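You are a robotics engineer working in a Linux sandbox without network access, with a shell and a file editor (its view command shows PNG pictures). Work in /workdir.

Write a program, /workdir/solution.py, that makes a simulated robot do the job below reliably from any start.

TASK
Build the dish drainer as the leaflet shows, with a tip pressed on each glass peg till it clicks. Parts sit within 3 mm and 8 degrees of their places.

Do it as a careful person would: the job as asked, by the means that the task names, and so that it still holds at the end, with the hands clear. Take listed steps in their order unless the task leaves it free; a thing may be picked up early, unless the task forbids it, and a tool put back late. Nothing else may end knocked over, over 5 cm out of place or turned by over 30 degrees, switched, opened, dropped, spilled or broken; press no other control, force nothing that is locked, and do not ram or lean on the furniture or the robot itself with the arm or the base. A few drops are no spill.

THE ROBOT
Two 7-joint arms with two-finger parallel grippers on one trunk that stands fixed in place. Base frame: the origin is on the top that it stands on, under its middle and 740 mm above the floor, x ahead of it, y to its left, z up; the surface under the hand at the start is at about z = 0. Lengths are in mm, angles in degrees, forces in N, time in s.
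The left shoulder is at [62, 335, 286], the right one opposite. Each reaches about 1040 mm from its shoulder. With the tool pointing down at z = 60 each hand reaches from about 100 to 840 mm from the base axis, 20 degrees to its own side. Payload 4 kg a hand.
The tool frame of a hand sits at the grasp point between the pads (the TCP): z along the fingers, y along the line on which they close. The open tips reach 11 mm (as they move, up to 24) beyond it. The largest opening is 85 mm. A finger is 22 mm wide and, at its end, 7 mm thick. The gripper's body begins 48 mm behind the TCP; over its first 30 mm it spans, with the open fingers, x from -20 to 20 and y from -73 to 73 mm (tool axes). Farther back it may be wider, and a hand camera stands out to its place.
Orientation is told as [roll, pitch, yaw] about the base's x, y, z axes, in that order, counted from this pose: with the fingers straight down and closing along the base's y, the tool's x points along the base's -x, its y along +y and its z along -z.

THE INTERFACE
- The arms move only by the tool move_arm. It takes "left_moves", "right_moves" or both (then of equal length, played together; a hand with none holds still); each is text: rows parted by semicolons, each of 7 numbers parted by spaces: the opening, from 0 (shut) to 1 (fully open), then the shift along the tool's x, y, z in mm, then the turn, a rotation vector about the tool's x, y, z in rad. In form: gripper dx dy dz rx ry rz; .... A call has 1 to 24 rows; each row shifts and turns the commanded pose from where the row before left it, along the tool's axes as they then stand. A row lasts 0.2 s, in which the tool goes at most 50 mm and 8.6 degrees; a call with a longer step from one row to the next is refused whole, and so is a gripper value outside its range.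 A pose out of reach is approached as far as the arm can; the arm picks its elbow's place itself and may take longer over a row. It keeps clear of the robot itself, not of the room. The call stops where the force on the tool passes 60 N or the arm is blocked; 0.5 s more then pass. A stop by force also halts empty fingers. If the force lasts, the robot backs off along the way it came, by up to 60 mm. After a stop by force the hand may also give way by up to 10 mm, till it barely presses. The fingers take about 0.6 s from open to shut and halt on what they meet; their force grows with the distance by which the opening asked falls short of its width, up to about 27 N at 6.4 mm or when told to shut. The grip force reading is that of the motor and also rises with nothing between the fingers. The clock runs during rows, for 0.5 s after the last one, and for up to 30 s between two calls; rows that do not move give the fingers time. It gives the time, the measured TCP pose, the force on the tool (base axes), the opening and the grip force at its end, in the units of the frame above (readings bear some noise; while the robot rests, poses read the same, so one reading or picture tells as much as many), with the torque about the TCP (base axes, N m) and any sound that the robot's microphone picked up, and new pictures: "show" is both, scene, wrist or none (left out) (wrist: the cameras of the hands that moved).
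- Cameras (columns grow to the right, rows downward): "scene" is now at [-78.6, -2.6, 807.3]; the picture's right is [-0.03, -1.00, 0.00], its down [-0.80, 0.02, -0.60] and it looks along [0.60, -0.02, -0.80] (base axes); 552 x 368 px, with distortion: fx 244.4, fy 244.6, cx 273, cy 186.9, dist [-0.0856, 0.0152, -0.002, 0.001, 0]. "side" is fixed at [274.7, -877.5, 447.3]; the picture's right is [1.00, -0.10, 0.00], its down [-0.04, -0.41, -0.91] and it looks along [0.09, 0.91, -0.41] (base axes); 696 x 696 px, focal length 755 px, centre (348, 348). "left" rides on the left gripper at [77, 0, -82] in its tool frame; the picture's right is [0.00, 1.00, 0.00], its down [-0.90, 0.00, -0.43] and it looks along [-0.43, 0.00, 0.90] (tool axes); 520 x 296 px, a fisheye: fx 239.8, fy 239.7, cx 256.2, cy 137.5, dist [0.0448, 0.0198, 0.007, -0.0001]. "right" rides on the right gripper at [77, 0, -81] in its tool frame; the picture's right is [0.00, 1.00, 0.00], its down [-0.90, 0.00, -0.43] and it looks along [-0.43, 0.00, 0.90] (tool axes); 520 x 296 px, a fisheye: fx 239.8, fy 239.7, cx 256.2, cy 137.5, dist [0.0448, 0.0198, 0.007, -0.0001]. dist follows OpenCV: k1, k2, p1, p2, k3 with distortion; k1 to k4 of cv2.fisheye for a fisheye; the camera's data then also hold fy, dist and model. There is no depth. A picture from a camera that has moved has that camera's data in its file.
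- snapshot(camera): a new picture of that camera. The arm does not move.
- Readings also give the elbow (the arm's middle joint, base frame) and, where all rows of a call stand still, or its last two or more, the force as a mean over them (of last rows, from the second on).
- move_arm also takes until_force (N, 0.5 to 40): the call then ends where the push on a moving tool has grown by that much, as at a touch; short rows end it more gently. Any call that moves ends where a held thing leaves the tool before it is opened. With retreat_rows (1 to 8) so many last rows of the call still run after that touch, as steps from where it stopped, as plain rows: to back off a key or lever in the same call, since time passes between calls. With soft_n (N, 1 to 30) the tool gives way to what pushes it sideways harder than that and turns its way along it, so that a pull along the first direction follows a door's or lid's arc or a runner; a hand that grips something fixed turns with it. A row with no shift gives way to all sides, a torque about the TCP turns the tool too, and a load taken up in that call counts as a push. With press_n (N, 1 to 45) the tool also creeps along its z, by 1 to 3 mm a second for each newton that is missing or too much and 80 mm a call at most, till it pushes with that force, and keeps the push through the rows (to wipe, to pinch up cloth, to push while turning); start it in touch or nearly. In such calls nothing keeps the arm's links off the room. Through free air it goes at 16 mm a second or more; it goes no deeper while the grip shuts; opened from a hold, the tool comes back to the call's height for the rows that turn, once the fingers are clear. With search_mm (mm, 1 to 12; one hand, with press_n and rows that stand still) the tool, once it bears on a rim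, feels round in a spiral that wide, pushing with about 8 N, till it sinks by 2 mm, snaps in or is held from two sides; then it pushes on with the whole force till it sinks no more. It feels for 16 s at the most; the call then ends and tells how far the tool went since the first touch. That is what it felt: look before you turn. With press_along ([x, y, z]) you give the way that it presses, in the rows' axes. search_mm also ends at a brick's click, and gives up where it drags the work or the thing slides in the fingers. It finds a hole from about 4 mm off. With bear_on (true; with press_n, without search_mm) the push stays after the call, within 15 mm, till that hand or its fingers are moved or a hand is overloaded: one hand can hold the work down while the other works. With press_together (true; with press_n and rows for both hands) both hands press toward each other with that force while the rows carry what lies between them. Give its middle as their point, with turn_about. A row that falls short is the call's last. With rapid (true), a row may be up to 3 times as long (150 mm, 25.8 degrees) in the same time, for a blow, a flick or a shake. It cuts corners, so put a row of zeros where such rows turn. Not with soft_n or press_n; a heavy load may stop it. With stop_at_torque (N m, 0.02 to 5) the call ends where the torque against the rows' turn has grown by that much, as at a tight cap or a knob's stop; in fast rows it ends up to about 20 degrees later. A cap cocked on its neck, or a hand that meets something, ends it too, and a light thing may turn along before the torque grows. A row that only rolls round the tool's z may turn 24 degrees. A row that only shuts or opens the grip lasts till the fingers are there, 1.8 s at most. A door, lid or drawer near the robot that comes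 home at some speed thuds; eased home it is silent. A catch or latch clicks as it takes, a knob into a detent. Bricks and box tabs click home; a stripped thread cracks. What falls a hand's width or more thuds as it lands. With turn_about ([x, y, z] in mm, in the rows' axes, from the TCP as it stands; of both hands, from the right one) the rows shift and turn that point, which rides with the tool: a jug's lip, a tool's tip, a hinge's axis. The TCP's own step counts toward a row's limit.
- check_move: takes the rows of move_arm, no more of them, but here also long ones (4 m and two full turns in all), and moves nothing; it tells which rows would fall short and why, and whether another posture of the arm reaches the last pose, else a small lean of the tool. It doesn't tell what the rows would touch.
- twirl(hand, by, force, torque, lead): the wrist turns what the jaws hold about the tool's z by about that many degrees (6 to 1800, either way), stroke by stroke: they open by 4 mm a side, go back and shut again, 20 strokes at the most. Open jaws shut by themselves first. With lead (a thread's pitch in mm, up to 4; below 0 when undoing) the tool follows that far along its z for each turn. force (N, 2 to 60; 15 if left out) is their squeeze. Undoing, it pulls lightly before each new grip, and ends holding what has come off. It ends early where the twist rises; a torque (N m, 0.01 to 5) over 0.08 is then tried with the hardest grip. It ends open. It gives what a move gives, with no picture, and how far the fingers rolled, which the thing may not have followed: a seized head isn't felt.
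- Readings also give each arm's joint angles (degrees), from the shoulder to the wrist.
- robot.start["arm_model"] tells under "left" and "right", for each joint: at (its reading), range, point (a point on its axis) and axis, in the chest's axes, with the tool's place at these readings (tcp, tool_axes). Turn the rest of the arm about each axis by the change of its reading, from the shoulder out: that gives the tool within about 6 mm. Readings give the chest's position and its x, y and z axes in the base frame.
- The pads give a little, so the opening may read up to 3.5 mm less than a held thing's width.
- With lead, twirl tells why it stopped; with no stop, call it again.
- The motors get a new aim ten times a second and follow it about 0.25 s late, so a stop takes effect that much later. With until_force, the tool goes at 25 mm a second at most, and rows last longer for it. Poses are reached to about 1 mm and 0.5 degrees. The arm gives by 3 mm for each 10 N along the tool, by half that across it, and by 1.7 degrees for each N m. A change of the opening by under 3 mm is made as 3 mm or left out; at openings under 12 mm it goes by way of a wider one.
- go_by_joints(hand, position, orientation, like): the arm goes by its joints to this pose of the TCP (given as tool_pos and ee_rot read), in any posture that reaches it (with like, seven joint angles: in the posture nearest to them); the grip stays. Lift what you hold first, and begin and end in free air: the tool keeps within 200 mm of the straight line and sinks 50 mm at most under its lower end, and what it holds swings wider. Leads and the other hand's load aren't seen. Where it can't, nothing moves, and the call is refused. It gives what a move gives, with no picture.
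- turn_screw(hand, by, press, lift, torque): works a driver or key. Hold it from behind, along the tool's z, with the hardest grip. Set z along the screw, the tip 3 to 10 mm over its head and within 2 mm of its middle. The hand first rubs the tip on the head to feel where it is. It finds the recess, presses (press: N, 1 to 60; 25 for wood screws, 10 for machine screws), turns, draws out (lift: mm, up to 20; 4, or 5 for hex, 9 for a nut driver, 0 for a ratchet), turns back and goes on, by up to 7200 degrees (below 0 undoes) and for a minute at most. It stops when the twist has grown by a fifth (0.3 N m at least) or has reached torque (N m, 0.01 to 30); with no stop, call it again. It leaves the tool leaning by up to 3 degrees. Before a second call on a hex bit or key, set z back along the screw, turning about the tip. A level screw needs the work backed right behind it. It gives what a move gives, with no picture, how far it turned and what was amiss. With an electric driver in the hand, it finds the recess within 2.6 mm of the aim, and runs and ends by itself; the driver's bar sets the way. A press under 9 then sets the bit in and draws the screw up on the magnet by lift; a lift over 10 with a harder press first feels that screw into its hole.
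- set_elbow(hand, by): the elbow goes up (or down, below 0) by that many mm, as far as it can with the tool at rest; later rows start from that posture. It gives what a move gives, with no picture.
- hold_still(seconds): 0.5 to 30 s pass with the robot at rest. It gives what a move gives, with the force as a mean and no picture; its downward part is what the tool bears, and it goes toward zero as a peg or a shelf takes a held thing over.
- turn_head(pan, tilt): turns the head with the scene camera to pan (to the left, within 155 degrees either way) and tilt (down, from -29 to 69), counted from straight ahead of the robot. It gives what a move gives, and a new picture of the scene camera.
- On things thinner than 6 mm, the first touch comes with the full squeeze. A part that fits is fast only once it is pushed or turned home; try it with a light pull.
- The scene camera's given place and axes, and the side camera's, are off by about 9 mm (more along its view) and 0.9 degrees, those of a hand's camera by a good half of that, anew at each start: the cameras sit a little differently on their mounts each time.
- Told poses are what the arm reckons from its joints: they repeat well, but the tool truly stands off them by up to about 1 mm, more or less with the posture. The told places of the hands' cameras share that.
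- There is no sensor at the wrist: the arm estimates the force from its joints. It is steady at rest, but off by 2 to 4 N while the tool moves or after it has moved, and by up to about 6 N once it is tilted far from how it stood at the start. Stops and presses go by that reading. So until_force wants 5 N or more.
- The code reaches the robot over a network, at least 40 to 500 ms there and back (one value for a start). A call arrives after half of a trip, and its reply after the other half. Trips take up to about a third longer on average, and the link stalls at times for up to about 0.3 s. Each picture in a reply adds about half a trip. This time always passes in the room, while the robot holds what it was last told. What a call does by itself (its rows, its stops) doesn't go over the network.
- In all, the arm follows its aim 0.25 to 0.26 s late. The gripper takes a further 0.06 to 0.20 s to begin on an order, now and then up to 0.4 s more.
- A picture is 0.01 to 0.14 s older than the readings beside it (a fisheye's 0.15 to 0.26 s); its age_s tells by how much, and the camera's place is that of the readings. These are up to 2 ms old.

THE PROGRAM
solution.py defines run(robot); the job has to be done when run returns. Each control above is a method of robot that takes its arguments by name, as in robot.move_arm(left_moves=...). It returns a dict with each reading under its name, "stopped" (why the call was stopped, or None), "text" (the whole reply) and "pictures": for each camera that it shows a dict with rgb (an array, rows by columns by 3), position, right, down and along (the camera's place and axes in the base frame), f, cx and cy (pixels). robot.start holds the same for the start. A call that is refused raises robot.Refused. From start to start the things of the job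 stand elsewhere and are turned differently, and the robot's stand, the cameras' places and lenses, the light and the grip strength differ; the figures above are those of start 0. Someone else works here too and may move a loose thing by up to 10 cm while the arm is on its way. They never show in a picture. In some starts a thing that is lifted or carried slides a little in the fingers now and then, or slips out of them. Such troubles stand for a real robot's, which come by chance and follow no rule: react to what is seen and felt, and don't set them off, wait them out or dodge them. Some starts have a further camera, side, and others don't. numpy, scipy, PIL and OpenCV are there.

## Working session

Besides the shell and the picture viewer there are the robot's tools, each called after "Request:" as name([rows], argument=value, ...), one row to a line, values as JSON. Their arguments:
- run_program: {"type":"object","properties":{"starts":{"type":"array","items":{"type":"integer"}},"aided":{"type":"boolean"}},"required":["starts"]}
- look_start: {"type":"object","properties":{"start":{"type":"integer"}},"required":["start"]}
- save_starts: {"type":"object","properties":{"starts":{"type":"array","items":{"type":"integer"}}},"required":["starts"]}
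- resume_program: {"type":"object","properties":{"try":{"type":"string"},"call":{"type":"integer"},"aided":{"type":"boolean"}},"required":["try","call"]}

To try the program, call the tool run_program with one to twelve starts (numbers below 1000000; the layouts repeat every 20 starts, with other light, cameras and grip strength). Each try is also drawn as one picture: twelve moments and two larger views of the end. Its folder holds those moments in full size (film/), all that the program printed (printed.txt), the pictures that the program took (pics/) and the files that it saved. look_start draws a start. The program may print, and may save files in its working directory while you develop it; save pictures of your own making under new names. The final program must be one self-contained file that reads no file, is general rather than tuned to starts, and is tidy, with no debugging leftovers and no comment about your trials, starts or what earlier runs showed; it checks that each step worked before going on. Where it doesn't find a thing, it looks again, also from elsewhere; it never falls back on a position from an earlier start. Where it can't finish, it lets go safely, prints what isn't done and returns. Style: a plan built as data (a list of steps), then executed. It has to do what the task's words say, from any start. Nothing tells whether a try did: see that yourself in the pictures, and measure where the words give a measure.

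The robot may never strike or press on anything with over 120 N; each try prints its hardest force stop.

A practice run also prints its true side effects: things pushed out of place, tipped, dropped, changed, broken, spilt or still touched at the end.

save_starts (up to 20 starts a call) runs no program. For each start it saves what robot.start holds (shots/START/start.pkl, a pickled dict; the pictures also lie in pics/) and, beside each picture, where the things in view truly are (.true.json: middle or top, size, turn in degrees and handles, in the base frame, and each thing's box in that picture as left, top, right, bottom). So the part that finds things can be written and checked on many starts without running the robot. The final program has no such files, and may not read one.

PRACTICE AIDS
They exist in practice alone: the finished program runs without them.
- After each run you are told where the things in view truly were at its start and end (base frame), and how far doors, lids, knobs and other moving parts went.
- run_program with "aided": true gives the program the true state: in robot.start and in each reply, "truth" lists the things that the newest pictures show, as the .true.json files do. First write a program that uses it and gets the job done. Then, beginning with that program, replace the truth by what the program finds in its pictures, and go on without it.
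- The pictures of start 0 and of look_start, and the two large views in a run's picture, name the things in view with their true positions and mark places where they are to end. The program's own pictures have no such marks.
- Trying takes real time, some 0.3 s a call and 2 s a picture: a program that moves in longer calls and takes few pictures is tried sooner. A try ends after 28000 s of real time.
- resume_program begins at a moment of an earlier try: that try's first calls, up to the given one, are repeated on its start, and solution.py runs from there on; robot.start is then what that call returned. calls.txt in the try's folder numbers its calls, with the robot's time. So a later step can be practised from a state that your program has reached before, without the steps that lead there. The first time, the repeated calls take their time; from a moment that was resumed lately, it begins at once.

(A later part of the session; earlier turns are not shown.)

```bash
cd /workdir && cat src/c_vision.py src/d_arm.py
```

```text
# ---------------------------------------------------------------- pictures and model fitting


class Frame:
    """A pose that is being estimated, with what was expected of it (spreads in mm and degrees, own axes)."""

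    def __init__(self, T, mm=1.0, degrees=1.0):
        self.T, self.expected = T.copy(), T.copy()
        self.spread = np.r_[np.ones(3) * mm, np.radians(np.ones(3) * degrees)]


def chained(frames):
    T = np.eye(4)
    for frame in frames:
        T = T @ frame.T
    return T


Body = namedtuple("Body", "model chain")


class View:
    """A picture with its lens. The chain leads from the base to the camera; robot: the bodies of it in view."""

    def __init__(self, picture, chain, robot):
        self.chain, self.robot = chain, robot
        self.rgb = np.ascontiguousarray(picture["rgb"])
        self.smooth = cv2.GaussianBlur(self.rgb.astype(np.float32), (0, 0), 0.6)
        self.focal = np.array([picture["f"], picture.get("fy", picture["f"])])
        self.middle = np.array([picture["cx"], picture["cy"]])
        self.dist = np.array(picture.get("dist", np.zeros(5)), float)
        self.fisheye = picture.get("model") == "fisheye"
        self.size = np.array(self.rgb.shape[1::-1])

    @property
    def T(self):
        return chained(self.chain)

    def bent(self, xy):
        """The lens's distortion of ideal picture coordinates."""
        r2, k = (xy ** 2).sum(-1, keepdims=True), self.dist
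        if self.fisheye:
            return xy * (1 + r2 * (k[0] + r2 * (k[1] + r2 * (k[2] + r2 * k[3]))))
        r2 = np.minimum(r2, 3.0)
        return (xy * (1 + r2 * (k[0] + r2 * (k[1] + r2 * k[4])))
                + 2 * xy * (xy * k[[3, 2]]).sum(-1, keepdims=True) + r2 * k[[3, 2]])

    def pixels(self, points):
        p = carry(inverse(self.T), points)
        if self.fisheye:
            off = np.linalg.norm(p[..., :2], axis=-1, keepdims=True) + 1e-9
            xy = p[..., :2] / off * np.arctan2(off, p[..., 2:])
        else:
            xy = p[..., :2] / np.maximum(p[..., 2:], 1e-3)
        return self.bent(xy) * self.focal + self.middle

    def rays(self, pixels):
        target = (np.asarray(pixels, float) - self.middle) / self.focal
        xy = target.copy()
        for _ in range(12):
            xy += 0.8 * (target - self.bent(xy))
        if self.fisheye:
            angle = np.linalg.norm(xy, axis=-1, keepdims=True) + 1e-9
            local = np.concatenate([xy * np.sin(angle) / angle, np.cos(angle)], -1)
        else:
            local = unit(np.concatenate([xy, np.ones_like(xy[..., :1])], -1))
        return local @ self.T[:3, :3].T

    def on_level(self, pixels, z):
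        """Where the rays through these pixels meet a level plane."""
        rays, eye = self.rays(pixels), self.T[:3, 3]
        return eye + rays * (z - eye[2]) / np.minimum(rays[..., 2:], -1e-3)

    def inside(self, pixels, margin=3):
        return ((pixels >= margin) & (pixels <= self.size - 1 - margin)).all(-1)

    def colours(self, pixels):
        flat = pixels.reshape(-1, 2).astype(np.float32)
        flat = np.pad(flat, ((0, 256 - len(flat) % 256), (0, 0))).reshape(-1, 256, 2)
        found = cv2.remap(self.smooth, flat, None, cv2.INTER_CUBIC, borderMode=cv2.BORDER_REPLICATE)
        return found.reshape(-1, 3)[:pixels.size // 2].reshape(*pixels.shape[:-1], 3)


def placed(bodies):
    return Model.joined([body.model.at(chained(body.chain)) for body in bodies])


def expected_colours(scene, eye, rays):
    _, index, normal = scene.cast(eye, rays)
    colour = np.where(index[:, None] < 0, np.nan, scene.colour[index])
    return colour * (0.68 + 0.32 * normal[:, 2:].clip(0, 1))


# Shadows make brightness a poor guide, so colours are compared with most of it taken out.
SHADING = np.eye(3) - 0.65 / 3


class Edges:
    """The edges that a body should show in a view, each with the change of colour across it."""

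    def __init__(self, view, body, scene, spacing=3.0):
        self.view, self.body = view, body
        T, eye = chained(body.chain), view.T[:3, 3]
        points, tangents = body.model.at(T).outline(eye, spacing / view.focal[0])
        pixels = view.pixels(points)
        keep = view.inside(pixels)
        points, tangents, pixels = points[keep], tangents[keep], pixels[keep]
        keep = scene.cast(eye, unit(points - eye))[0] > np.linalg.norm(points - eye, axis=1) - 0.5
        points, tangents, pixels = points[keep], tangents[keep], pixels[keep]
        normals = unit(view.pixels(points + 0.1 * tangents) - pixels)[:, ::-1] * (1, -1)
        sides = view.rays(np.vstack([pixels + d * normals for d in (-1.8, -0.4, 0.4, 1.8)]))
        colours = expected_colours(scene, eye, sides).reshape(4, -1, 3)
        step, wide_step = colours[2] - colours[1], colours[3] - colours[0]
        keep = (np.linalg.norm(step, axis=1) > 28) & ((unit(step) * wide_step).sum(1) > 22)
        self.local = carry(inverse(T), points[keep])
        self.normals, self.change = normals[keep], unit(step[keep] @ SHADING)
        self.found, self.weight = pixels[keep], np.zeros(keep.sum())

    def points(self):
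        return carry(chained(self.body.chain), self.local)

    def search(self, reach):
        """Finds each edge in the picture, within so many pixels of its expected place."""
        pixels = self.view.pixels(self.points())
        offsets = np.arange(-reach - 1, reach + 1.01, 0.5)
        profile = self.view.colours(pixels[:, None] + offsets[:, None] * self.normals[:, None])
        slope = (profile[:, 2:] - profile[:, :-2]) @ SHADING
        fitting = np.einsum("nkc,nc->nk", slope, self.change)
        fitting *= fitting > 0.45 * np.linalg.norm(slope, axis=2)
        before, middle, after = fitting[:, :-2], fitting[:, 1:-1], fitting[:, 2:]
        offsets = offsets[2:-2]
        peaks = middle * ((middle >= before) & (middle > after))
        k = (np.sqrt(peaks) * np.exp(-0.5 * (offsets / reach) ** 2)).argmax(1)
        row = np.arange(len(k))
        bend = before[row, k] - 2 * middle[row, k] + after[row, k] - 1e-6
        fine = (0.25 * (before[row, k] - after[row, k]) / bend).clip(-0.25, 0.25)
        self.found = pixels + (offsets[k] + fine)[:, None] * self.normals
        self.weight = ((peaks[row, k] - 1) / 4).clip(0, 1)

    def errors(self):
        return ((self.view.pixels(self.points()) - self.found) * self.normals).sum(1)

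    def slopes(self, free):
        """How each error changes with each free frame's six numbers."""
        points = self.points()
        moved = self.view.pixels(points[:, None] + 0.01 * np.eye(3)) - self.view.pixels(points)[:, None]
        by_point = np.einsum("nkp,np->nk", moved, self.normals) / 0.01
        result = np.zeros((len(points), len(free), 6))
        for chain, sign in ((self.body.chain, 1), (self.view.chain, -1)):
            for depth, frame in enumerate(chain):
                if frame in free:
                    T = chained(chain[:depth + 1])
                    result[:, free.index(frame)] += sign * np.hstack(
                        [by_point @ T[:3, :3], np.cross(points - T[:3, 3], by_point) @ T[:3, :3]])
        return result.reshape(len(points), 6 * len(free))

    def confirmed(self, within=1.0):
        return (self.weight > 0.15) & (abs(self.errors()) < within)


Sight = namedtuple("Sight", "view bodies others")
EDGE_NOISE = 0.7


def fit(sights, free, reaches=(6, 3, 2), spacing=3.0):
    """Moves the free frames till the bodies' edges lie on those in the pictures. Returns the edges."""
    precision = np.concatenate([1 / frame.spread ** 2 for frame in free])
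    for reach in reaches:
        groups = []
        for sight in sights:
            scene = placed(sight.bodies + sight.others)
            groups += [Edges(sight.view, body, scene, spacing) for body in sight.bodies]
        for edges in groups:
            edges.search(reach)
        slopes = np.vstack([edges.slopes(free) for edges in groups])
        errors = np.concatenate([edges.errors() for edges in groups])
        weight = np.concatenate([edges.weight for edges in groups]) / EDGE_NOISE ** 2
        strayed = np.concatenate([twist_of(inverse(frame.expected) @ frame.T) for frame in free])
        step = np.zeros(len(precision))
        for scale in np.geomspace(reach / 2, max(0.45, reach / 6), 6):
            trust = weight / (1 + ((errors + slopes @ step) / scale) ** 2)
            step = -np.linalg.solve(slopes.T @ (slopes * trust[:, None]) + np.diag(precision),
                                    slopes.T @ (trust * errors) + precision * strayed)
        for frame, twist in zip(free, step.reshape(-1, 6)):
            frame.T = frame.T @ from_twist(twist)
    return groups


def agreement(groups, within=1.0):
    """The share of the expected edges that the pictures confirm."""
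    confirmed = np.concatenate([edges.confirmed(within) for edges in groups])
    return confirmed.sum() / max(len(confirmed), 12)
# ---------------------------------------------------------------- the arms

HAND_DOWN = pose(axes=np.diag([-1.0, 1, -1]))
STILL = np.zeros((2, 6))
ENDLESS = np.array([True, False, True, False, True, False, True])


class Kinematics:
    """One arm's joints (radians), for choosing postures and foreseeing joint moves."""

    def __init__(self, told, chest):
        self.points = carry(chest, told["point"])
        self.axes = unit(np.array(told["axis"]) @ chest[:3, :3].T)
        self.zero = np.radians(told["at"])
        self.limits = np.radians(told["range"])
        x, _, z = np.array(told["tool_axes"], float)
        self.tool = chest @ pose(told["tcp"], axes_along(z, x))
        self.foot = self.points[0] * (1, 1, 0)
        self.sense = np.sign(self.axes[0, 2])

    def forward(self, joints):
        """For each posture: the joints' points and axes, and the tool's pose."""
        n = len(joints)
        turns = Rotation.from_rotvec(((joints - self.zero)[..., None] * self.axes).reshape(-1, 3))
        turns = turns.as_matrix().reshape(n, 7, 3, 3)
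        R, p = np.tile(np.eye(3), (n, 1, 1)), np.zeros((n, 3))
        points, axes = np.empty((n, 7, 3)), np.empty((n, 7, 3))
        for k in range(7):
            points[:, k], axes[:, k] = R @ self.points[k] + p, R @ self.axes[k]
            R = R @ turns[:, k]
            p = points[:, k] - R @ self.points[k]
        tools = np.tile(np.eye(4), (n, 1, 1))
        tools[:, :3, :3], tools[:, :3, 3] = R @ self.tool[:3, :3], R @ self.tool[:3, 3] + p
        return points, axes, tools

    def strain(self, joints):
        """How awkward each posture is, and the slope of that."""
        half = (self.limits[:, 1] - self.limits[:, 0]) / 2
        used = ((joints - self.limits.mean(1)) / half).clip(-1.05, 1.05)
        sideways = np.array([0, 0, 0.25, 0, 0.04, 0, 0.02])
        bent_back = 0.4 * (1 - joints[:, 5] / 0.4).clip(0, 1)
        return (used ** 10 + sideways * joints ** 2).sum(1) + bent_back, 10 * used ** 9 / half + 2 * sideways * joints

    def solve(self, targets, seeds, ease=0.0, rounds=24):
        """The postures near the seeds that reach the targets, and which of them do so inside the limits."""
        joints = np.array(seeds, float)
        for k in range(rounds):
            points, axes, tools = self.forward(joints)
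            miss = np.hstack([(targets[:, :3, 3] - tools[:, :3, 3]) / 400,
                              Rotation.from_matrix(targets[:, :3, :3] @ tools[:, :3, :3].swapaxes(1, 2)).as_rotvec()])
            J = np.concatenate([np.cross(axes, tools[:, None, :3, 3] - points) / 400, axes], 2).swapaxes(1, 2)
            wish = (-ease * self.strain(joints)[1]).clip(-0.3, 0.3) * (k < rounds - 5)
            rest = miss[..., None] - J @ wish[..., None]
            step = wish + (J.swapaxes(1, 2) @ np.linalg.solve(J @ J.swapaxes(1, 2) + 0.002 * np.eye(6), rest))[..., 0]
            joints += step / np.maximum(1, abs(step).max(1, keepdims=True) / 0.5)
            if ease:
                joints = np.where(ENDLESS, (joints + np.pi) % (2 * np.pi) - np.pi, joints)
        margin = np.radians([10, 6, 10, 4, 10, 5, 10])
        inside = ((joints > self.limits[:, 0] + margin) & (joints < self.limits[:, 1] - margin)).all(1)
        return joints, inside & (np.linalg.norm(miss, axis=1) < 0.004) & (joints[:, 3] > np.radians(18))

    def seeds(self, target):
        wrist = carry(target, (0, 0, -310)) - self.foot
        bearing = self.sense * np.arctan2(wrist[1], wrist[0])
        return [[bearing + 0.6 * elbow, 0.5, elbow, 1.6, -0.4 * elbow, 1.1, roll]
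                for elbow in (-0.9, 0, 0.9) for roll in (-1.6, 1.6)]

    def link_balls(self, points):
        """The upper arm and the forearm as balls."""
        along = np.vstack([np.linspace(points[1], points[3], 8)[2:], np.linspace(points[3], points[5], 7)[1:]])
        return np.column_stack([along, np.full(len(along), 56.0)])

    def column(self):
        return Model.of([rod(self.foot, self.foot + 170 * Z, 47, UNKNOWN),
                         rod(self.foot + 170 * Z, self.foot + 335 * Z, 60, UNKNOWN)])


def twists_between(start, end, step):
    """A straight move as rows of at most this length."""
    distance, angle = gap_between(start, end)
    count = int(max(distance / step, angle / 7) + 1)
    spin = twist_of(inverse(start) @ end)[3:] / count
    axes = [start[:3, :3] @ cv2.Rodrigues(k * spin)[0] for k in range(count)]
    return [np.r_[(end - start)[:3, 3] @ R / count, spin] for R in axes]


class Setback(Exception):
    """An action did not go as planned."""


class Slipped(Setback):
    """The thing in hand has left the fingers."""


class Arm:
    """One arm's readings and plain moves. Poses are true ones: told ones, set right by what the camera saw."""

    def __init__(self, rig, name):
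        self.rig, self.name = rig, name
        start = rig.reading
        chest = pose(start["chest position"], Rotation.from_matrix(np.transpose(start["chest axes"])).as_matrix())
        self.kin = Kinematics(start["arm_model"][name], chest)
        self.asked = min(self.opening, FULL_OPENING)
        self.error, self.steady = np.eye(4), self.told
        self.mount = None
        self.load, self.job, self.held_width, self.clicked = None, None, None, False

    def read(self, what):
        return self.rig.reading[f"{self.name}_{what}"]

    @property
    def told(self):
        turned = Rotation.from_euler("xyz", self.read("ee_rot"), degrees=True).as_matrix()
        return pose(self.read("tool_pos"), turned) @ HAND_DOWN

    @property
    def T(self):
        return self.error @ self.told

    @property
    def aim(self):
        """The tool's pose without the jitter of its joints; moves are counted from here."""
        return self.error @ self.steady

    @property
    def joints(self):
        return np.radians(self.read("joint angles"))

    @property
    def opening(self):
        return self.read("gripper_width")

    @property
    def push(self):
        """The upward force on the tool."""
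        return self.read("contact_force")[2]

    def play(self, twists, **options):
        """One call of rows, each a shift and a turn of the tool. Returns why it was stopped, if it was."""
        rows = "; ".join(" ".join(f"{value:.5f}" for value in (self.asked / FULL_OPENING, *twist)) for twist in twists)
        self.rig.call("move_arm", **{f"{self.name}_moves": rows}, **options)
        heard = self.rig.reading["text"].partition("heard:")[2].partition("\n")[0]
        self.clicked |= "snap" in heard or "click" in heard
        due = self.steady
        for twist in twists:
            due = due @ from_twist(twist)
        self.steady = self.told
        if np.any(twists):
            jitter = (self.steady - due)[:3, 3]
            self.steady[:3, 3] -= 0.7 * jitter * (abs(jitter) < 1.2)
        else:
            self.steady[:3, 3] = due[:3, 3]
        return self.rig.reading["stopped"]

    def glide(self, *poses, step=40.0, **options):
        """Straight through the poses. Returns why the move was stopped, if it was."""
        legs = zip((self.aim, *poses), poses, np.broadcast_to(step, len(poses)))
        twists = [twist for leg in legs for twist in twists_between(*leg)]
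        for k in range(0, len(twists), 24):
            stopped = self.play(twists[k:k + 24], **options)
            if stopped:
                return stopped
        return None

    def grip(self, opening):
        self.asked = float(np.clip(opening, 0, FULL_OPENING))
        self.play(STILL)

    def check_load(self):
        left = "left the tool" in (self.rig.reading.get("stopped") or "")
        if self.load and (left or self.opening < max(self.held_width - 2.5, self.held_width / 2)):
            raise Slipped(f"the {self.load.kind.name} slipped out of the {self.name} hand")

    def swing(self, joints, T):
        """By the joints to this pose, in this posture."""
        told = inverse(self.error) @ T @ HAND_DOWN
        self.rig.call("go_by_joints", hand=self.name, position=told[:3, 3].tolist(), like=np.degrees(joints).tolist(),
                      orientation=Rotation.from_matrix(told[:3, :3]).as_euler("xyz", degrees=True).tolist())
        self.steady = self.told
        return self.rig.reading["stopped"]

    def look(self):
        """A view from the hand's camera; its chain is the tool's frame and the camera's mount."""
        self.play(STILL, show="wrist")
        pictures = self.rig.reading["pictures"]
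        picture = pictures.get(self.name) or self.rig.robot.snapshot(camera=self.name)["pictures"][self.name]
        if self.mount is None:
            self.mount = Frame(inverse(self.told) @ camera_pose(picture), (4, 4, 8), 0.6)
        tool = Frame(self.T, 0.4, 0.08)
        robot = [Body(finger_model(self.opening), [tool]), Body(hand_mask(self.opening), [tool]),
                 Body(Model.joined([self.kin.column(), self.rig.other(self).solids()]), [])]
        if self.load:
            robot.append(Body(self.load.kind.model, [tool] + self.load.chain))
        return View(picture, [tool, self.mount], robot)

    def adopt(self, view):
        """Takes over where the newest view shows the tool to be."""
        self.error = view.chain[0].T @ inverse(self.told)

    def balls(self):
        points, _, _ = self.kin.forward(self.joints[None])
        return np.vstack([self.kin.link_balls(points[0]), balls_at(self.T, np.vstack(hand_balls(self.opening)))])

    def solids(self):
        return Model.joined([as_solids(self.balls()), self.kin.column()])


def camera_pose(picture):
    return pose(picture["position"], axes_along(picture["along"], picture["right"]))


class Rig:
    """The robot and its newest readings."""

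    def __init__(self, robot):
        self.robot, self.reading = robot, robot.start
        self.arms = [Arm(self, "left"), Arm(self, "right")]

    def call(self, control, **arguments):
        try:
            self.reading = getattr(self.robot, control)(**arguments)
        except self.robot.Refused as refusal:
            raise Setback(f"{control} was refused: {refusal}") from None

    def other(self, arm):
        return self.arms[arm is self.arms[0]]

    def head_view(self, pan, tilt):
        self.call("turn_head", pan=pan, tilt=tilt)
        picture = self.reading["pictures"]["scene"]
        return View(picture, [Frame(camera_pose(picture), 12, 1.5)], [Body(arm.solids(), []) for arm in self.arms])
```

```bash
cd /workdir && sed -n 1,260p src/e_scene.py
```

```text
# ---------------------------------------------------------------- what is where

SKY = np.array([0, 0, 1e5])
CLOSE, IN_RANGE, IN_SIGHT = 230.0, 400.0, 560.0
PRESENT, CLEAR_LEAD = 0.5, 0.25
Hint = namedtuple("Hint", "spot colour weight")


def hinged(T, about, mm, degrees):
    """A chain of frames for a pose, whose first frame is free about another pose."""
    return [Frame(about, mm, degrees), Frame(inverse(about) @ T)]


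def ground_under(points, solids):
    """The height of the topmost solid at each point's place."""
    rays = unit(points * (1, 1, 0) - SKY)
    return (SKY[2] + solids.cast(SKY, rays)[0] * rays[:, 2]).clip(0, 130)


def settled(kind, rest, T, solids):
    """The pose in which a part comes to lie on the solids near this one, on that side, leaning if it must."""
    middle, heading = carry(T, kind.middle), T[:3, :3] @ rest[0, :3]
    T = pose(middle, axes_along(Z, heading)) @ rest
    points = carry(T, kind.hull) - middle
    core = carry(T, kind.hull.clip(kind.hull.min(0) + 2.5, kind.hull.max(0) - 2.5))
    need = ground_under(core, solids) - (points + middle)[:, 2]
    lean = (-0.3, 0.3) if kind.size > 50 else (0, 0)
    lift, a, b = linprog([1, 0, 0], -np.column_stack([np.ones(len(points)), points[:, :2]]), -need,
                         bounds=[(None, None), lean, lean]).x
    return shift(*middle + lift * Z) @ from_twist([0, 0, 0, b, -a, 0]) @ shift(*-middle) @ T


def tally(hits):
    """What speaks for a pose: its confirmed edges, less something for those that were looked for."""
    return hits.sum() - len(hits) / 3


def level_grid(xs, ys, z, step):
    return np.stack(np.meshgrid(np.arange(*xs, step), np.arange(*ys, step), [z], indexing="ij"), -1)[:, :, 0] * 1.0


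def match_kit(view, hiding, step=6):
    """The kit's rough pose from its look from above, and how well that matches."""
    def signs(rgb):
        rgb = rgb + 8.0
        return np.float32(np.stack([2 * np.log(rgb[..., 2] / rgb[..., 0]).clip(-0.7, 0.3),
                                    np.log(rgb.mean(-1)).clip(4.3, 6)], -1))

    spots = level_grid((-210, 150), (-460, 460), TRAY_FLOOR, step)
    pattern = signs(expected_colours(Model.joined([KIT, TABLE]), SKY, unit(spots - SKY).reshape(-1, 3)))
    pattern = ((pattern - pattern.mean(0)) / pattern.std(0)).reshape(*spots.shape[:2], 2)
    area, eye = level_grid((-300, 1000), (-1000, 1000), TRAY_FLOOR, step), view.T[:3, 3]
    pixels = view.pixels(area)
    shown = view.inside(pixels) & (hiding.cast(eye, unit(area - eye).reshape(-1, 3))[1] < 0).reshape(area.shape[:2])
    seen = signs(view.colours(pixels))
    seen = np.float32((seen - seen[shown].mean(0)) / seen[shown].std(0) * shown[..., None])
    found = []
    for yaw in range(-45, 46, 3):
        cells = np.float32((carry(turn(Z, yaw), area) - area[0, 0]) / step)
        scores = cv2.matchTemplate(cv2.remap(seen, cells[..., 1], cells[..., 0], cv2.INTER_LINEAR), pattern, cv2.TM_CCORR)
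        place = area[np.unravel_index(scores.argmax(), scores.shape)] - spots[0, 0]
        found.append((scores.max(), turn(Z, yaw) @ shift(*place)))
    return max(found, key=lambda pair: pair[0])[1]


class Part:
    """One part. Its chain ends in its pose, and the first frame tells how freely that may be set right.
    Its lead tells by how much this pose has beaten others in the views so far."""

    def __init__(self, kind, chain, seen_from=0.0, standing=False, slot=None):
        self.kind, self.chain, self.seen_from, self.standing, self.slot = kind, chain, seen_from, standing, slot
        self.lead, self.inspected, self.fast, self.home = float(standing), False, False, False

    @classmethod
    def lying(cls, kind, T, view=None, play=1):
        middle, lean = carry(T, kind.middle), 0.5 * play
        return cls(kind, hinged(T, shift(*middle), (8, 8, 0.3 * play), (lean, lean, 15)),
                   np.linalg.norm(middle - view.T[:3, 3]) if view else np.inf)

    @classmethod
    def in_stand(cls, kind, T):
        degrees = {PEG: (1, 1, 0.1), HOOP: (2.5, 0.3, 0.5), DIVIDER: (0.4, 2, 1.5)}[kind]
        return cls(kind, hinged(T, T, (1.5, 1.5, 0.3), degrees), standing=True)

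    @classmethod
    def in_slot(cls, slot, T, play=0.2):
        degrees = {PEG: 1, TIP: 1.5, HOOP: (2.5, 0.3, 0.3), DIVIDER: (0.5, 1.5, 1)}.get(slot.kind, 0.3)
        aside = 2 if slot.clicks else 0.5
        return cls(slot.kind, hinged(T, T, (aside, aside, play), np.multiply(degrees, max(play / 2, 1))), standing=True, slot=slot)

    @classmethod
    def held(cls, kind, T, grasp, play=1):
        """A part between the fingers; its chain starts at the tool."""
        pinch = shift(z=finger_end(grasp.width) - 10)
        swing = 1.5 * (min(play, 1) if kind is TIP else play)
        return cls(kind, hinged(T, pinch, (1.2 * play, 0.3, 0.7 * play), (grasp.play, swing, 0.5)))

    @property
    def T(self):
        return chained(self.chain)

    @property
    def middle(self):
        return carry(self.T, self.kind.middle)

    @property
    def body(self):
        return Body(self.kind.model, self.chain)

    def lies_at(self, T, mm, degrees):
        return (np.linalg.norm(self.middle - carry(T, self.kind.middle)) < mm
                and gap_between(self.kind.nearest(self.T, T), T)[1] < degrees)


class Scene:
    """The kit, the parts, and whatever else was seen on the table."""

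    def __init__(self, rig):
        self.rig, self.kit, self.parts = rig, None, []
        self.clutter, self.hints, self.misses, self.lost_near = np.zeros((0, 4)), [], [], None

    def forget(self, part):
        self.parts.remove(part)
        self.lost_near = part.middle

    def loose(self, kind=None):
        return [part for part in self.parts if part.slot is None and kind in (None, part.kind)]

    def missing(self):
        """The kinds of which not all parts are accounted for."""
        known = [part.kind for part in self.parts + [arm.load for arm in self.rig.arms if arm.load]]
        return [kind for kind in KINDS if known.count(kind) < kind.count]

    def stocked(self, kinds=KINDS):
        """The parts that come in stands, as they are when none has been taken."""
        return [Part.in_stand(kind, self.kit.T @ shift(*xy, MAT_TOP)) for kind in kinds for xy in STANDS.get(kind, ())]

    def vacant(self, parts):
        """Those of these parts in whose place none stands yet."""
        return [part for part in parts
                if not any(other.kind is part.kind and other.lies_at(part.T, 15, 30) for other in self.parts)]

    def niches(self, kind):
        """A part of this kind for each vacant stand or slot that it may have dropped into."""
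        return self.vacant(self.stocked([kind]) + [Part.in_slot(slot, self.goal(slot), 3) for slot in PLAN
                                                   if slot.kind is kind and all(map(self.fitted, slot.hosts))])

    def supports(self, without=()):
        """What a part can lie on."""
        return Model.joined([KIT.at(self.kit.T), TABLE.at(self.kit.T)] + [
            part.kind.model.at(part.T) for part in self.parts if part.slot and part not in without])

    def obstacles(self, without=(), apart_from=None):
        return Model.joined(
            [KIT.at(self.kit.T), TABLE.at(self.kit.T), ROOM.at(self.kit.T), TRUNK]
            + ([as_solids(self.clutter)] if len(self.clutter) else [])
            + [arm.kin.column() for arm in self.rig.arms if arm is not apart_from]
            + [part.kind.model.at(part.T) for part in self.parts if part not in without])

    def sight(self, view, bodies):
        """These bodies in a view, with all else that it shows."""
        others = [Body(model, [self.kit]) for model in (TRAY, BOARD, TABLE, ROOM)] + [Body(TRUNK, [])]
        others += [part.body for part in self.parts] + view.robot
        return Sight(view, bodies, [other for other in others if not any(
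            other.model is body.model and other.chain[-1:] == body.chain[-1:] for body in bodies)])

    def refine(self, part, views, reaches=(5, 3, 2)):
        return fit([self.sight(view, [part.body]) for view in views], part.chain[:1], reaches, 2.0)

    def locate(self, view, hosts=()):
        """Sets right where a view was taken from, by the tray and its rails, and how these parts stand in it."""
        rails = [part for part in self.parts if part.home and part.kind is RAIL and part not in hosts]
        bodies = [Body(UNFENCED_TRAY, [self.kit])] + [part.body for part in (*hosts, *rails)]
        fit([self.sight(view, bodies)], view.chain[:1] + [host.chain[0] for host in hosts], (6, 3, 2), 2.0)

    def shown(self, view, part, points):
        """Which of these points of a part nothing else hides from a view."""
        eye = view.T[:3, 3]
        distance = placed(self.sight(view, [part.body]).others).cast(eye, unit(points - eye))[0]
        return view.inside(view.pixels(points), 1) & (distance > np.linalg.norm(points - eye, axis=1) - 4)

    def visible(self, view, part):
        return self.shown(view, part, carry(part.T, part.kind.hull)).mean()

    def check_pot(self, view):
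        """Gives up the pot's place if a view, however far or partial, shows other colours there."""
        for part in self.loose(POT):
            points = part.middle + 0.65 * (carry(part.T, POT.skin[:, :3]) - part.middle)
            red, green, _ = view.colours(view.pixels(points)).T
            if np.mean(self.shown(view, part, points) & (green + 3 < 1.05 * red)) > 0.22:
                self.forget(part)

    def misfit(self, part, views):
        """How far, in mm and degrees, the views show a part to be from its seat; None if they do not show it."""
        goal = self.goal(part.slot)
        for start in (part.T, goal @ shift(z=part.slot.depth / 2), goal @ shift(z=part.slot.depth)):
            trial = Part.in_slot(part.slot, start, 4)
            trial.chain[-1] = part.chain[-1]
            if agreement(self.refine(trial, views), 1.2) > PRESENT:
                part.chain[0] = trial.chain[0]
                off = twist_of(inverse(goal) @ part.kind.nearest(part.T, goal))
                return carry(from_twist(off), part.kind.foot)[:, 2].max(), np.degrees(np.hypot(*off[3:5]))
        return None

    def confirm(self, part, view, least=PRESENT):
        """Fits a part to the view if that shows it where it is thought to be. A hoop has much play in its holes."""
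        before = part.chain[0].T
        for reaches in [(5, 3, 2)] + [(14, 9, 5, 3, 2)] * (part.kind is HOOP):
            if agreement(self.refine(part, [view], reaches), 1.2) > least:
                return True
            part.chain[0].T = before
        return False

    def fitted(self, name):
        return next((part for part in self.parts if part.slot and part.slot.name == name), None)

    def goal(self, slot):
        """Where a slot's part belongs, going by the tray and by the parts that take it."""
        T = self.kit.T @ slot.place
        if not slot.hosts:
            return T
        hosts, points = [self.fitted(name) for name in slot.hosts], carry(T, slot.kind.hull)
        due = [self.kit.T @ host.slot.place for host in hosts]
        moved = np.array([carry(host.kind.nearest(host.T, D) @ inverse(D), points) for host, D in zip(hosts, due)])
        nearest = np.argmin([host.kind.model.at(D).clearance(points) for host, D in zip(hosts, due)], 0)
        moved = moved[nearest, np.arange(len(points))]
        spin = Rotation.align_vectors(moved - moved.mean(0), points - points.mean(0))[0].as_matrix()
        return pose(moved.mean(0), spin) @ shift(*-points.mean(0)) @ T

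    def update(self, view, study=None):
        """Checks the parts that lie about against a view, and finds missing ones. Doubtful ones are studied afresh."""
        self.check_pot(view)
        for part in self.loose():
            distance, before = np.linalg.norm(part.middle - view.T[:3, 3]), part.chain[0].T
            if part is not study and (part.standing or distance > IN_RANGE or self.visible(view, part) < 0.75):
                continue
            if not self.confirm(part, view):
                self.forget(part)
            elif not part.standing and (part is study or part.lead < CLEAR_LEAD and distance < CLOSE):
                self.restudy(part, view)
            elif distance > part.seen_from > 0:
                part.chain[0].T = before
        for kind in self.missing():
            for part in self.niches(kind):
                if (kind in self.missing() and np.linalg.norm(part.middle - view.T[:3, 3]) < IN_RANGE
                        and self.visible(view, part) > 0.45 and self.confirm(part, view, 0.65)):
                    self.parts.append(part)
        if self.missing():
            self.discover(view)

    def restudy(self, part, view):
        """Weighs a part's pose against the other ways in which it might lie there."""
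        self.parts.remove(part)
        ground = Ground(view, placed(self.sight(view, []).others))
        evidence = ground.evidence(part.kind.colour)
        around = cv2.dilate(np.uint8(ground.silhouette(part.kind, part.T)), np.ones((21, 21)))
        patch = ground.largest_patch(evidence * around)[0]
        part.seen_from = np.linalg.norm(part.middle - view.T[:3, 3])
        self.parts.append(patch is not None and self.explain(Matcher(ground, evidence, patch), [part.kind], part) or part)
```

```bash
cd /workdir && sed -n 261,501p src/e_scene.py
```

```text
    def discover(self, view):
        """Adds the parts that explain the view's stray patches of colour; notes patches that want a better look."""
        ground = Ground(view, placed(self.sight(view, []).others))
        self.note_clutter(ground)
        for colour in (TEAL, BAMBOO, CREAM):
            evidence = ground.evidence(colour)
            for _ in range(8 if colour == TEAL else 4):
                kinds = [kind for kind in self.missing() if kind.colour == colour]
                patch, area, spot = ground.largest_patch(evidence) if kinds else (None, 0, None)
                if area < (70 if colour == TEAL else 450):
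                    break
                kinds = [kind for kind in kinds if area < 1.5 * kind.size ** 2]
                in_range = np.linalg.norm(spot - view.T[:3, 3]) < IN_RANGE
                part = in_range and self.explain(Matcher(ground, evidence, patch), kinds)
                if part:
                    self.parts.append(part)
                    patch = cv2.dilate(np.uint8(ground.silhouette(part.kind, part.T)), np.ones((5, 5))) > 0
                elif kinds:
                    self.hints.append(Hint(spot, colour, min(area / 200 if colour == TEAL else area / 2000, 1)))
                evidence[patch] = 0

    def candidates(self, matcher, kinds):
        """Parts fitted to a patch in the ways that its outline suggests: lying on the supports and,
        if that does not fit well, propped on something unknown."""
        view, supports = matcher.view, self.supports()
        guesses = sorted(((score, kind, rest, T) for kind in kinds for rest in kind.rests
                          for score, T in matcher.guesses(kind, rest, supports)), key=lambda guess: -guess[0])
        lying, hoops = {}, []
        for score, kind, rest, T in guesses[:8]:
            if score < max(0.65 * guesses[0][0], 0.25 * matcher.evidence[matcher.patch].sum()):
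                break
            if self.shown(view, Part(kind, [Frame(T)]), carry(T, kind.tinted)).mean() > 0.7:
                hoops += [T] * (kind is HOOP)
                lying.update([self.lay(kind, rest, T, view, supports)])
            elif not lying:
                break
        if not lying or any(hits.sum() > 0.8 * max(len(hits), 12) for hits in lying.values()):
            return list(lying)
        starts = [(part.kind, part.T) for part in lying if part.kind is not HOOP]
        starts += [(HOOP, start) for T in hoops[:1] for start in self.swung(T, view, supports)]
        least = max(tally(hits) + 0.15 * len(hits) + 10 for hits in lying.values())
        propped = [self.prop(kind, T, view, supports) for kind, T in starts]
        return list(lying) + [part for part, hits in propped if tally(hits) > least]

    def explain(self, matcher, kinds, former=None):
        """The part that best accounts for a patch, or None. One that was there before has a head start."""
        tried = []
        for part in [former] * bool(former) + self.candidates(matcher, kinds):
            hits = self.refine(part, [matcher.view], (2,))[0].confirmed()
            likeness = matcher.likeness(part)
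            if part is former or hits.sum() > PRESENT * max(len(hits), 12) and likeness > 0:
                tried.append((part, likeness, hits))
        if not tried:
            return None
        many = min(max(len(hits) for *_, hits in tried) + 1, 120)
        first = tried[0][0]
        weight = min(1, (CLOSE / first.seen_from) ** 2) * self.visible(matcher.view, first) ** 3
        ratings = {part: weight * (likeness + 0.4 * (2 * hits.sum() - len(hits)) / many)
                   + (min(former.lead, CLEAR_LEAD) if former and part.lies_at(former.T, 5, 25) else 0)
                   for part, likeness, hits in tried}
        best = max(ratings, key=ratings.get)
        rivals = [rating for part, rating in ratings.items() if not (part.kind is best.kind and part.lies_at(best.T, 5, 25))]
        best.inspected = bool(former) and former.inspected
        best.lead = ratings[best] - max(rivals + [0.5 * weight])
        return best

    def lay(self, kind, rest, T, view, supports):
        """A part fitted to a view as it lies on the supports, and which of its edges are confirmed."""
        for reaches in ((6, 4), (2,)):
            part = Part.lying(kind, settled(kind, rest, T, supports), view)
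            hits, T = self.refine(part, [view], reaches)[0].confirmed(), part.T
        return part, hits

    def prop(self, kind, T, view, supports):
        """The same for a part that may lean and stand at any height, but not inside the supports."""
        part = Part.lying(kind, T, view, play=12)
        self.refine(part, [view], (8, 5, 3, 2))
        sunk = max(-supports.clearance(carry(part.T, kind.hull)).min(), 0)
        part = Part.lying(kind, shift(*sunk * unit(view.T[:3, 3] - part.middle)) @ part.T, view, play=2)
        return part, self.refine(part, [view], (2,))[0].confirmed()

    def swung(self, T, view, supports):
        """A hoop's colour tells only where its sleeve is. These are the likeliest poses of its legs about that."""
        sleeve = Frame(T @ shift(z=HOOP_BAR), 20, (0.1, 8, 8))
        if agreement(fit([self.sight(view, [Body(SLEEVE, [sleeve])])], [sleeve], (10, 6, 3, 2), 2.0)) < 0.7:
            return []
        poses = [sleeve.T @ turn(X, roll) @ shift(z=-HOOP_BAR) for roll in range(0, 360, 8)]
        parts = [Part.lying(HOOP, T, play=6) for T in poses if supports.clearance(carry(T, HOOP.hull)).min() > -8]
        parts.sort(key=lambda part: -tally(self.refine(part, [view], (5,))[0].confirmed(1.5)))
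        return [part.T for part in parts[:2]]

    def note_clutter(self, ground):
        """Things that are no part of the kit, told by their red, become obstacles."""
        row, column = np.nonzero(ground.shrunk(ground.evidence(RED) > 0, 3))
        if len(row):
            spots = ground.view.on_level(np.column_stack([column, row]), 16)
            self.clutter = np.pad(thinned(np.vstack([self.clutter[:, :3], spots]), 25), ((0, 0), (0, 1)), constant_values=20)


class Ground:
    """What a view shows where it should show the bare tray, board or table, or at least nothing teal."""

    def __init__(self, view, scene):
        self.view = view
        pixels = np.stack(np.meshgrid(*(np.arange(1, n + 2, 3) for n in view.size)), -1)
        distance, index, _ = scene.cast(view.T[:3, 3], view.rays(pixels).reshape(-1, 3))
        self.distance, index = (cv2.resize(np.float32(layer.reshape(pixels.shape[:2])), None, fx=3, fy=3,
                                           interpolation=cv2.INTER_NEAREST)[:view.size[1], :view.size[0]]
                                for layer in (distance, index))
        tray, kit = len(TRAY.kind), len(KIT.kind)
        red, green, _ = scene.colour[np.int32(index)].transpose(2, 0, 1)
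        self.open = self.shrunk((index >= 0) & (red > np.maximum(green - 10, 40)), 5) & (self.distance < IN_SIGHT)
        self.bare = self.shrunk(index <= kit, 5) & self.open
        self.tray, self.rim = (~self.shrunk(~where, 5) for where in ((index >= 0) & (index < tray), index == tray))
        self.mat, self.table = index == tray + 1, ~self.shrunk(index != kit, 5)
        self.red, self.green, self.blue = np.log(view.smooth + 6).transpose(2, 0, 1)

    @staticmethod
    def shrunk(mask, size):
        return cv2.erode(np.uint8(mask), np.ones((size, size))) > 0

    @staticmethod
    def excess(values, where, usual, spread):
        """By how much the values stand out from those round about on a surface."""
        level = usual
        for limit in (4 * spread, spread):
            weight = np.float32(where & (abs(values - level) < limit))
            total, count = (cv2.blur(cv2.blur(layer, (45, 45)), (45, 45)) for layer in (values * weight, weight))
            level = (total + 0.01 * usual) / (count + 0.01)
        return values - level

    def drilled(self):
        """Above zero round small dark holes on the table, by which a rail shows where its colour does not."""
        ring = cv2.circle(np.zeros((13, 13), np.uint8), (6, 6), 6, 1)
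        holes = (cv2.erode(self.green, ring) - self.green > 0.45) & self.table & self.bare
        if not holes.any():
            return -1.0
        radius = int(9 * self.view.focal[0] / np.median(self.distance[holes]))
        disc = cv2.getStructuringElement(cv2.MORPH_ELLIPSE, (2 * radius + 1,) * 2)
        return np.where(cv2.erode(cv2.dilate(np.uint8(holes), disc, iterations=3), disc, iterations=2), 0.03, -1.0)

    def evidence(self, colour):
        """For each pixel, from -1 to 1, whether it has this colour; 0 where the view cannot tell."""
        yellow = self.green - self.blue
        if colour == TEAL:
            score = (self.green - self.red - 0.17) / 0.1
            beside = ~self.shrunk(~self.shrunk(score > 1, 4), 17)
            score = np.maximum(score, np.where(beside, (np.median(self.green) - 1.25 - self.green) / 0.15, -1))
        elif colour == RED:
            score = np.minimum(self.red - self.green - 0.6, self.red - cv2.blur(self.red, (15, 15)) + 0.4) / 0.1
        else:
            over_wood = self.excess(yellow, self.table & self.bare, 0.36, 0.06)
            if colour == BAMBOO:
                score = np.where(self.table, np.maximum(over_wood - 0.075, self.drilled()), yellow - 0.33) / 0.04
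                score = np.minimum(score, (self.red - self.green) / 0.05) * ~self.rim
            else:
                usual = np.median(self.green[self.mat]) if self.mat.any() else 5.0
                over_mat = self.excess(self.green, self.mat, usual, 0.12)
                score = np.where(self.table, (-over_wood - 0.14) / 0.04, (over_mat - 0.18) / 0.08)
                score = np.minimum(score, (self.red - self.green + 0.1) / 0.05) * ~self.tray
        return np.float32(score.clip(-1, 1) * (self.open if colour == TEAL else self.bare))

    def silhouette(self, kind, T):
        return outline_mask(self.view.pixels(carry(T, kind.tinted)), self.open.shape) > 0

    def largest_patch(self, evidence):
        """The largest patch that speaks for a colour: its pixels, its area in square mm and its place."""
        solid = cv2.morphologyEx(np.uint8(evidence > 0), cv2.MORPH_OPEN, np.ones((4, 4)))
        count, labels = cv2.connectedComponents(cv2.dilate(solid, np.ones((3, 3))) | cv2.dilate(solid, np.ones((15, 15))) & self.rim)
        labels = labels * solid
        scale = np.where(solid, self.distance / self.view.focal[0], 0)
        areas = np.bincount(labels.ravel(), scale.ravel() ** 2, count)
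        if count < 2:
            return None, 0, None
        patch = labels == areas.argmax()
        return patch, areas.max(), self.view.on_level(np.argwhere(patch).mean(0)[::-1], 30)


def outline_mask(pixels, shape):
    corners = cv2.convexHull(np.int32(np.round(16 * pixels)))
    return cv2.fillConvexPoly(np.zeros(shape, np.float32), corners, 1.0, shift=4)


class Matcher:
    """Slides a part's silhouette over a patch of colour."""

    def __init__(self, ground, evidence, patch):
        self.ground, self.view, self.evidence, self.patch = ground, ground.view, evidence, patch
        pixels = np.argwhere(patch)[:, ::-1]
        self.centre, self.span = pixels.mean(0), np.ptp(pixels, axis=0).max()

    def likeness(self, part):
        """How much of the patch a part accounts for, by its colour and by light that falls mostly from above."""
        covered = self.ground.silhouette(part.kind, part.T) & self.ground.open
        model = part.kind.model.at(part.T)
        distance, index, normal = model.cast(self.view.T[:3, 3], self.view.rays(np.argwhere(covered)[:, ::-1]))
        shown = distance < self.ground.distance[covered] + 3
        if shown.sum() < 20:
            return 0.0
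        tone = model.colour[index[shown], 1] / part.kind.colour[1]
        terms = np.column_stack([tone, tone[:, None] * normal[shown], tone < 0.4])
        light = np.array([0.4, 0, 0, 0.6, 0])
        seen = self.view.smooth[covered][shown, 1]
        seen = seen / max(np.median(seen / np.maximum(terms @ light, 0.05)), 1)
        light += np.linalg.solve(terms.T @ terms + len(terms) * np.diag([0.03] * 4 + [0.01]), terms.T @ (seen - terms @ light))
        misfit = np.minimum(((seen - terms @ light) / 0.2) ** 2, 1)
        return (np.where(tone < 0.4, 1, self.evidence[covered][shown]) - misfit).sum() / self.patch.sum()

    def guesses(self, kind, rest, supports):
        """The best places for a part that lies this way, each with its score."""
        tinted = carry(rest, kind.tinted)
        middle = (tinted.min(0) + tinted.max(0)) / 2
        height = middle[2] - carry(rest, kind.hull)[:, 2].min()
        level = height + MAT_TOP
        for _ in range(2):
            level = height + min(ground_under(self.view.on_level(self.centre[None], level), supports)[0], 45)
        spot = self.view.on_level(self.centre, level)
        if self.patch.sum() < 0.3 * self.ground.silhouette(kind, shift(*spot - middle) @ rest).sum():
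            return []
        stride = max(1, int(np.ptp(tinted, axis=0).min() * self.view.focal[0] / np.linalg.norm(spot - self.view.T[:3, 3]) / 7))
        coarse, play = cv2.blur(self.evidence, (stride, stride)), self.span // (3 * stride) + 3

        def match(yaw):
            T = shift(*spot) @ turn(Z, yaw) @ shift(*-middle) @ rest
            cells = self.view.pixels(carry(T, kind.tinted)) / stride
            low = np.floor(cells.min(0))
            size = np.int32(cells.max(0) - low) + 2
            window = np.stack(np.meshgrid(*(np.arange(-play, n + play) for n in size)), -1) + low
            scores = cv2.matchTemplate(cv2.remap(coarse, np.float32(window * stride), None, cv2.INTER_NEAREST),
                                       outline_mask(cells - low, size[::-1]), cv2.TM_CCORR)
            slid = (np.array(np.unravel_index(scores.argmax(), scores.shape))[::-1] - play) * stride
            return scores.max() * stride ** 2, yaw, shift(*self.view.on_level(self.centre + slid, level) - spot) @ T

        on_axis = abs(rest[2, 2]) > 0.9
        if on_axis and kind.round:
            return [match(0)[::2]]
        best = max(match(yaw) for yaw in range(0, 180 if on_axis else 360, 20))
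        for step in (10, 5, 2.5, 1.25)[:4 if kind.size > 50 else 1]:
            best = max(best, match(best[1] - step), match(best[1] + step))
        others = () if on_axis else (180,) if kind.size > 50 else range(60, 360, 60)
        return [best[::2]] + [match(best[1] + more)[::2] for more in others]
```

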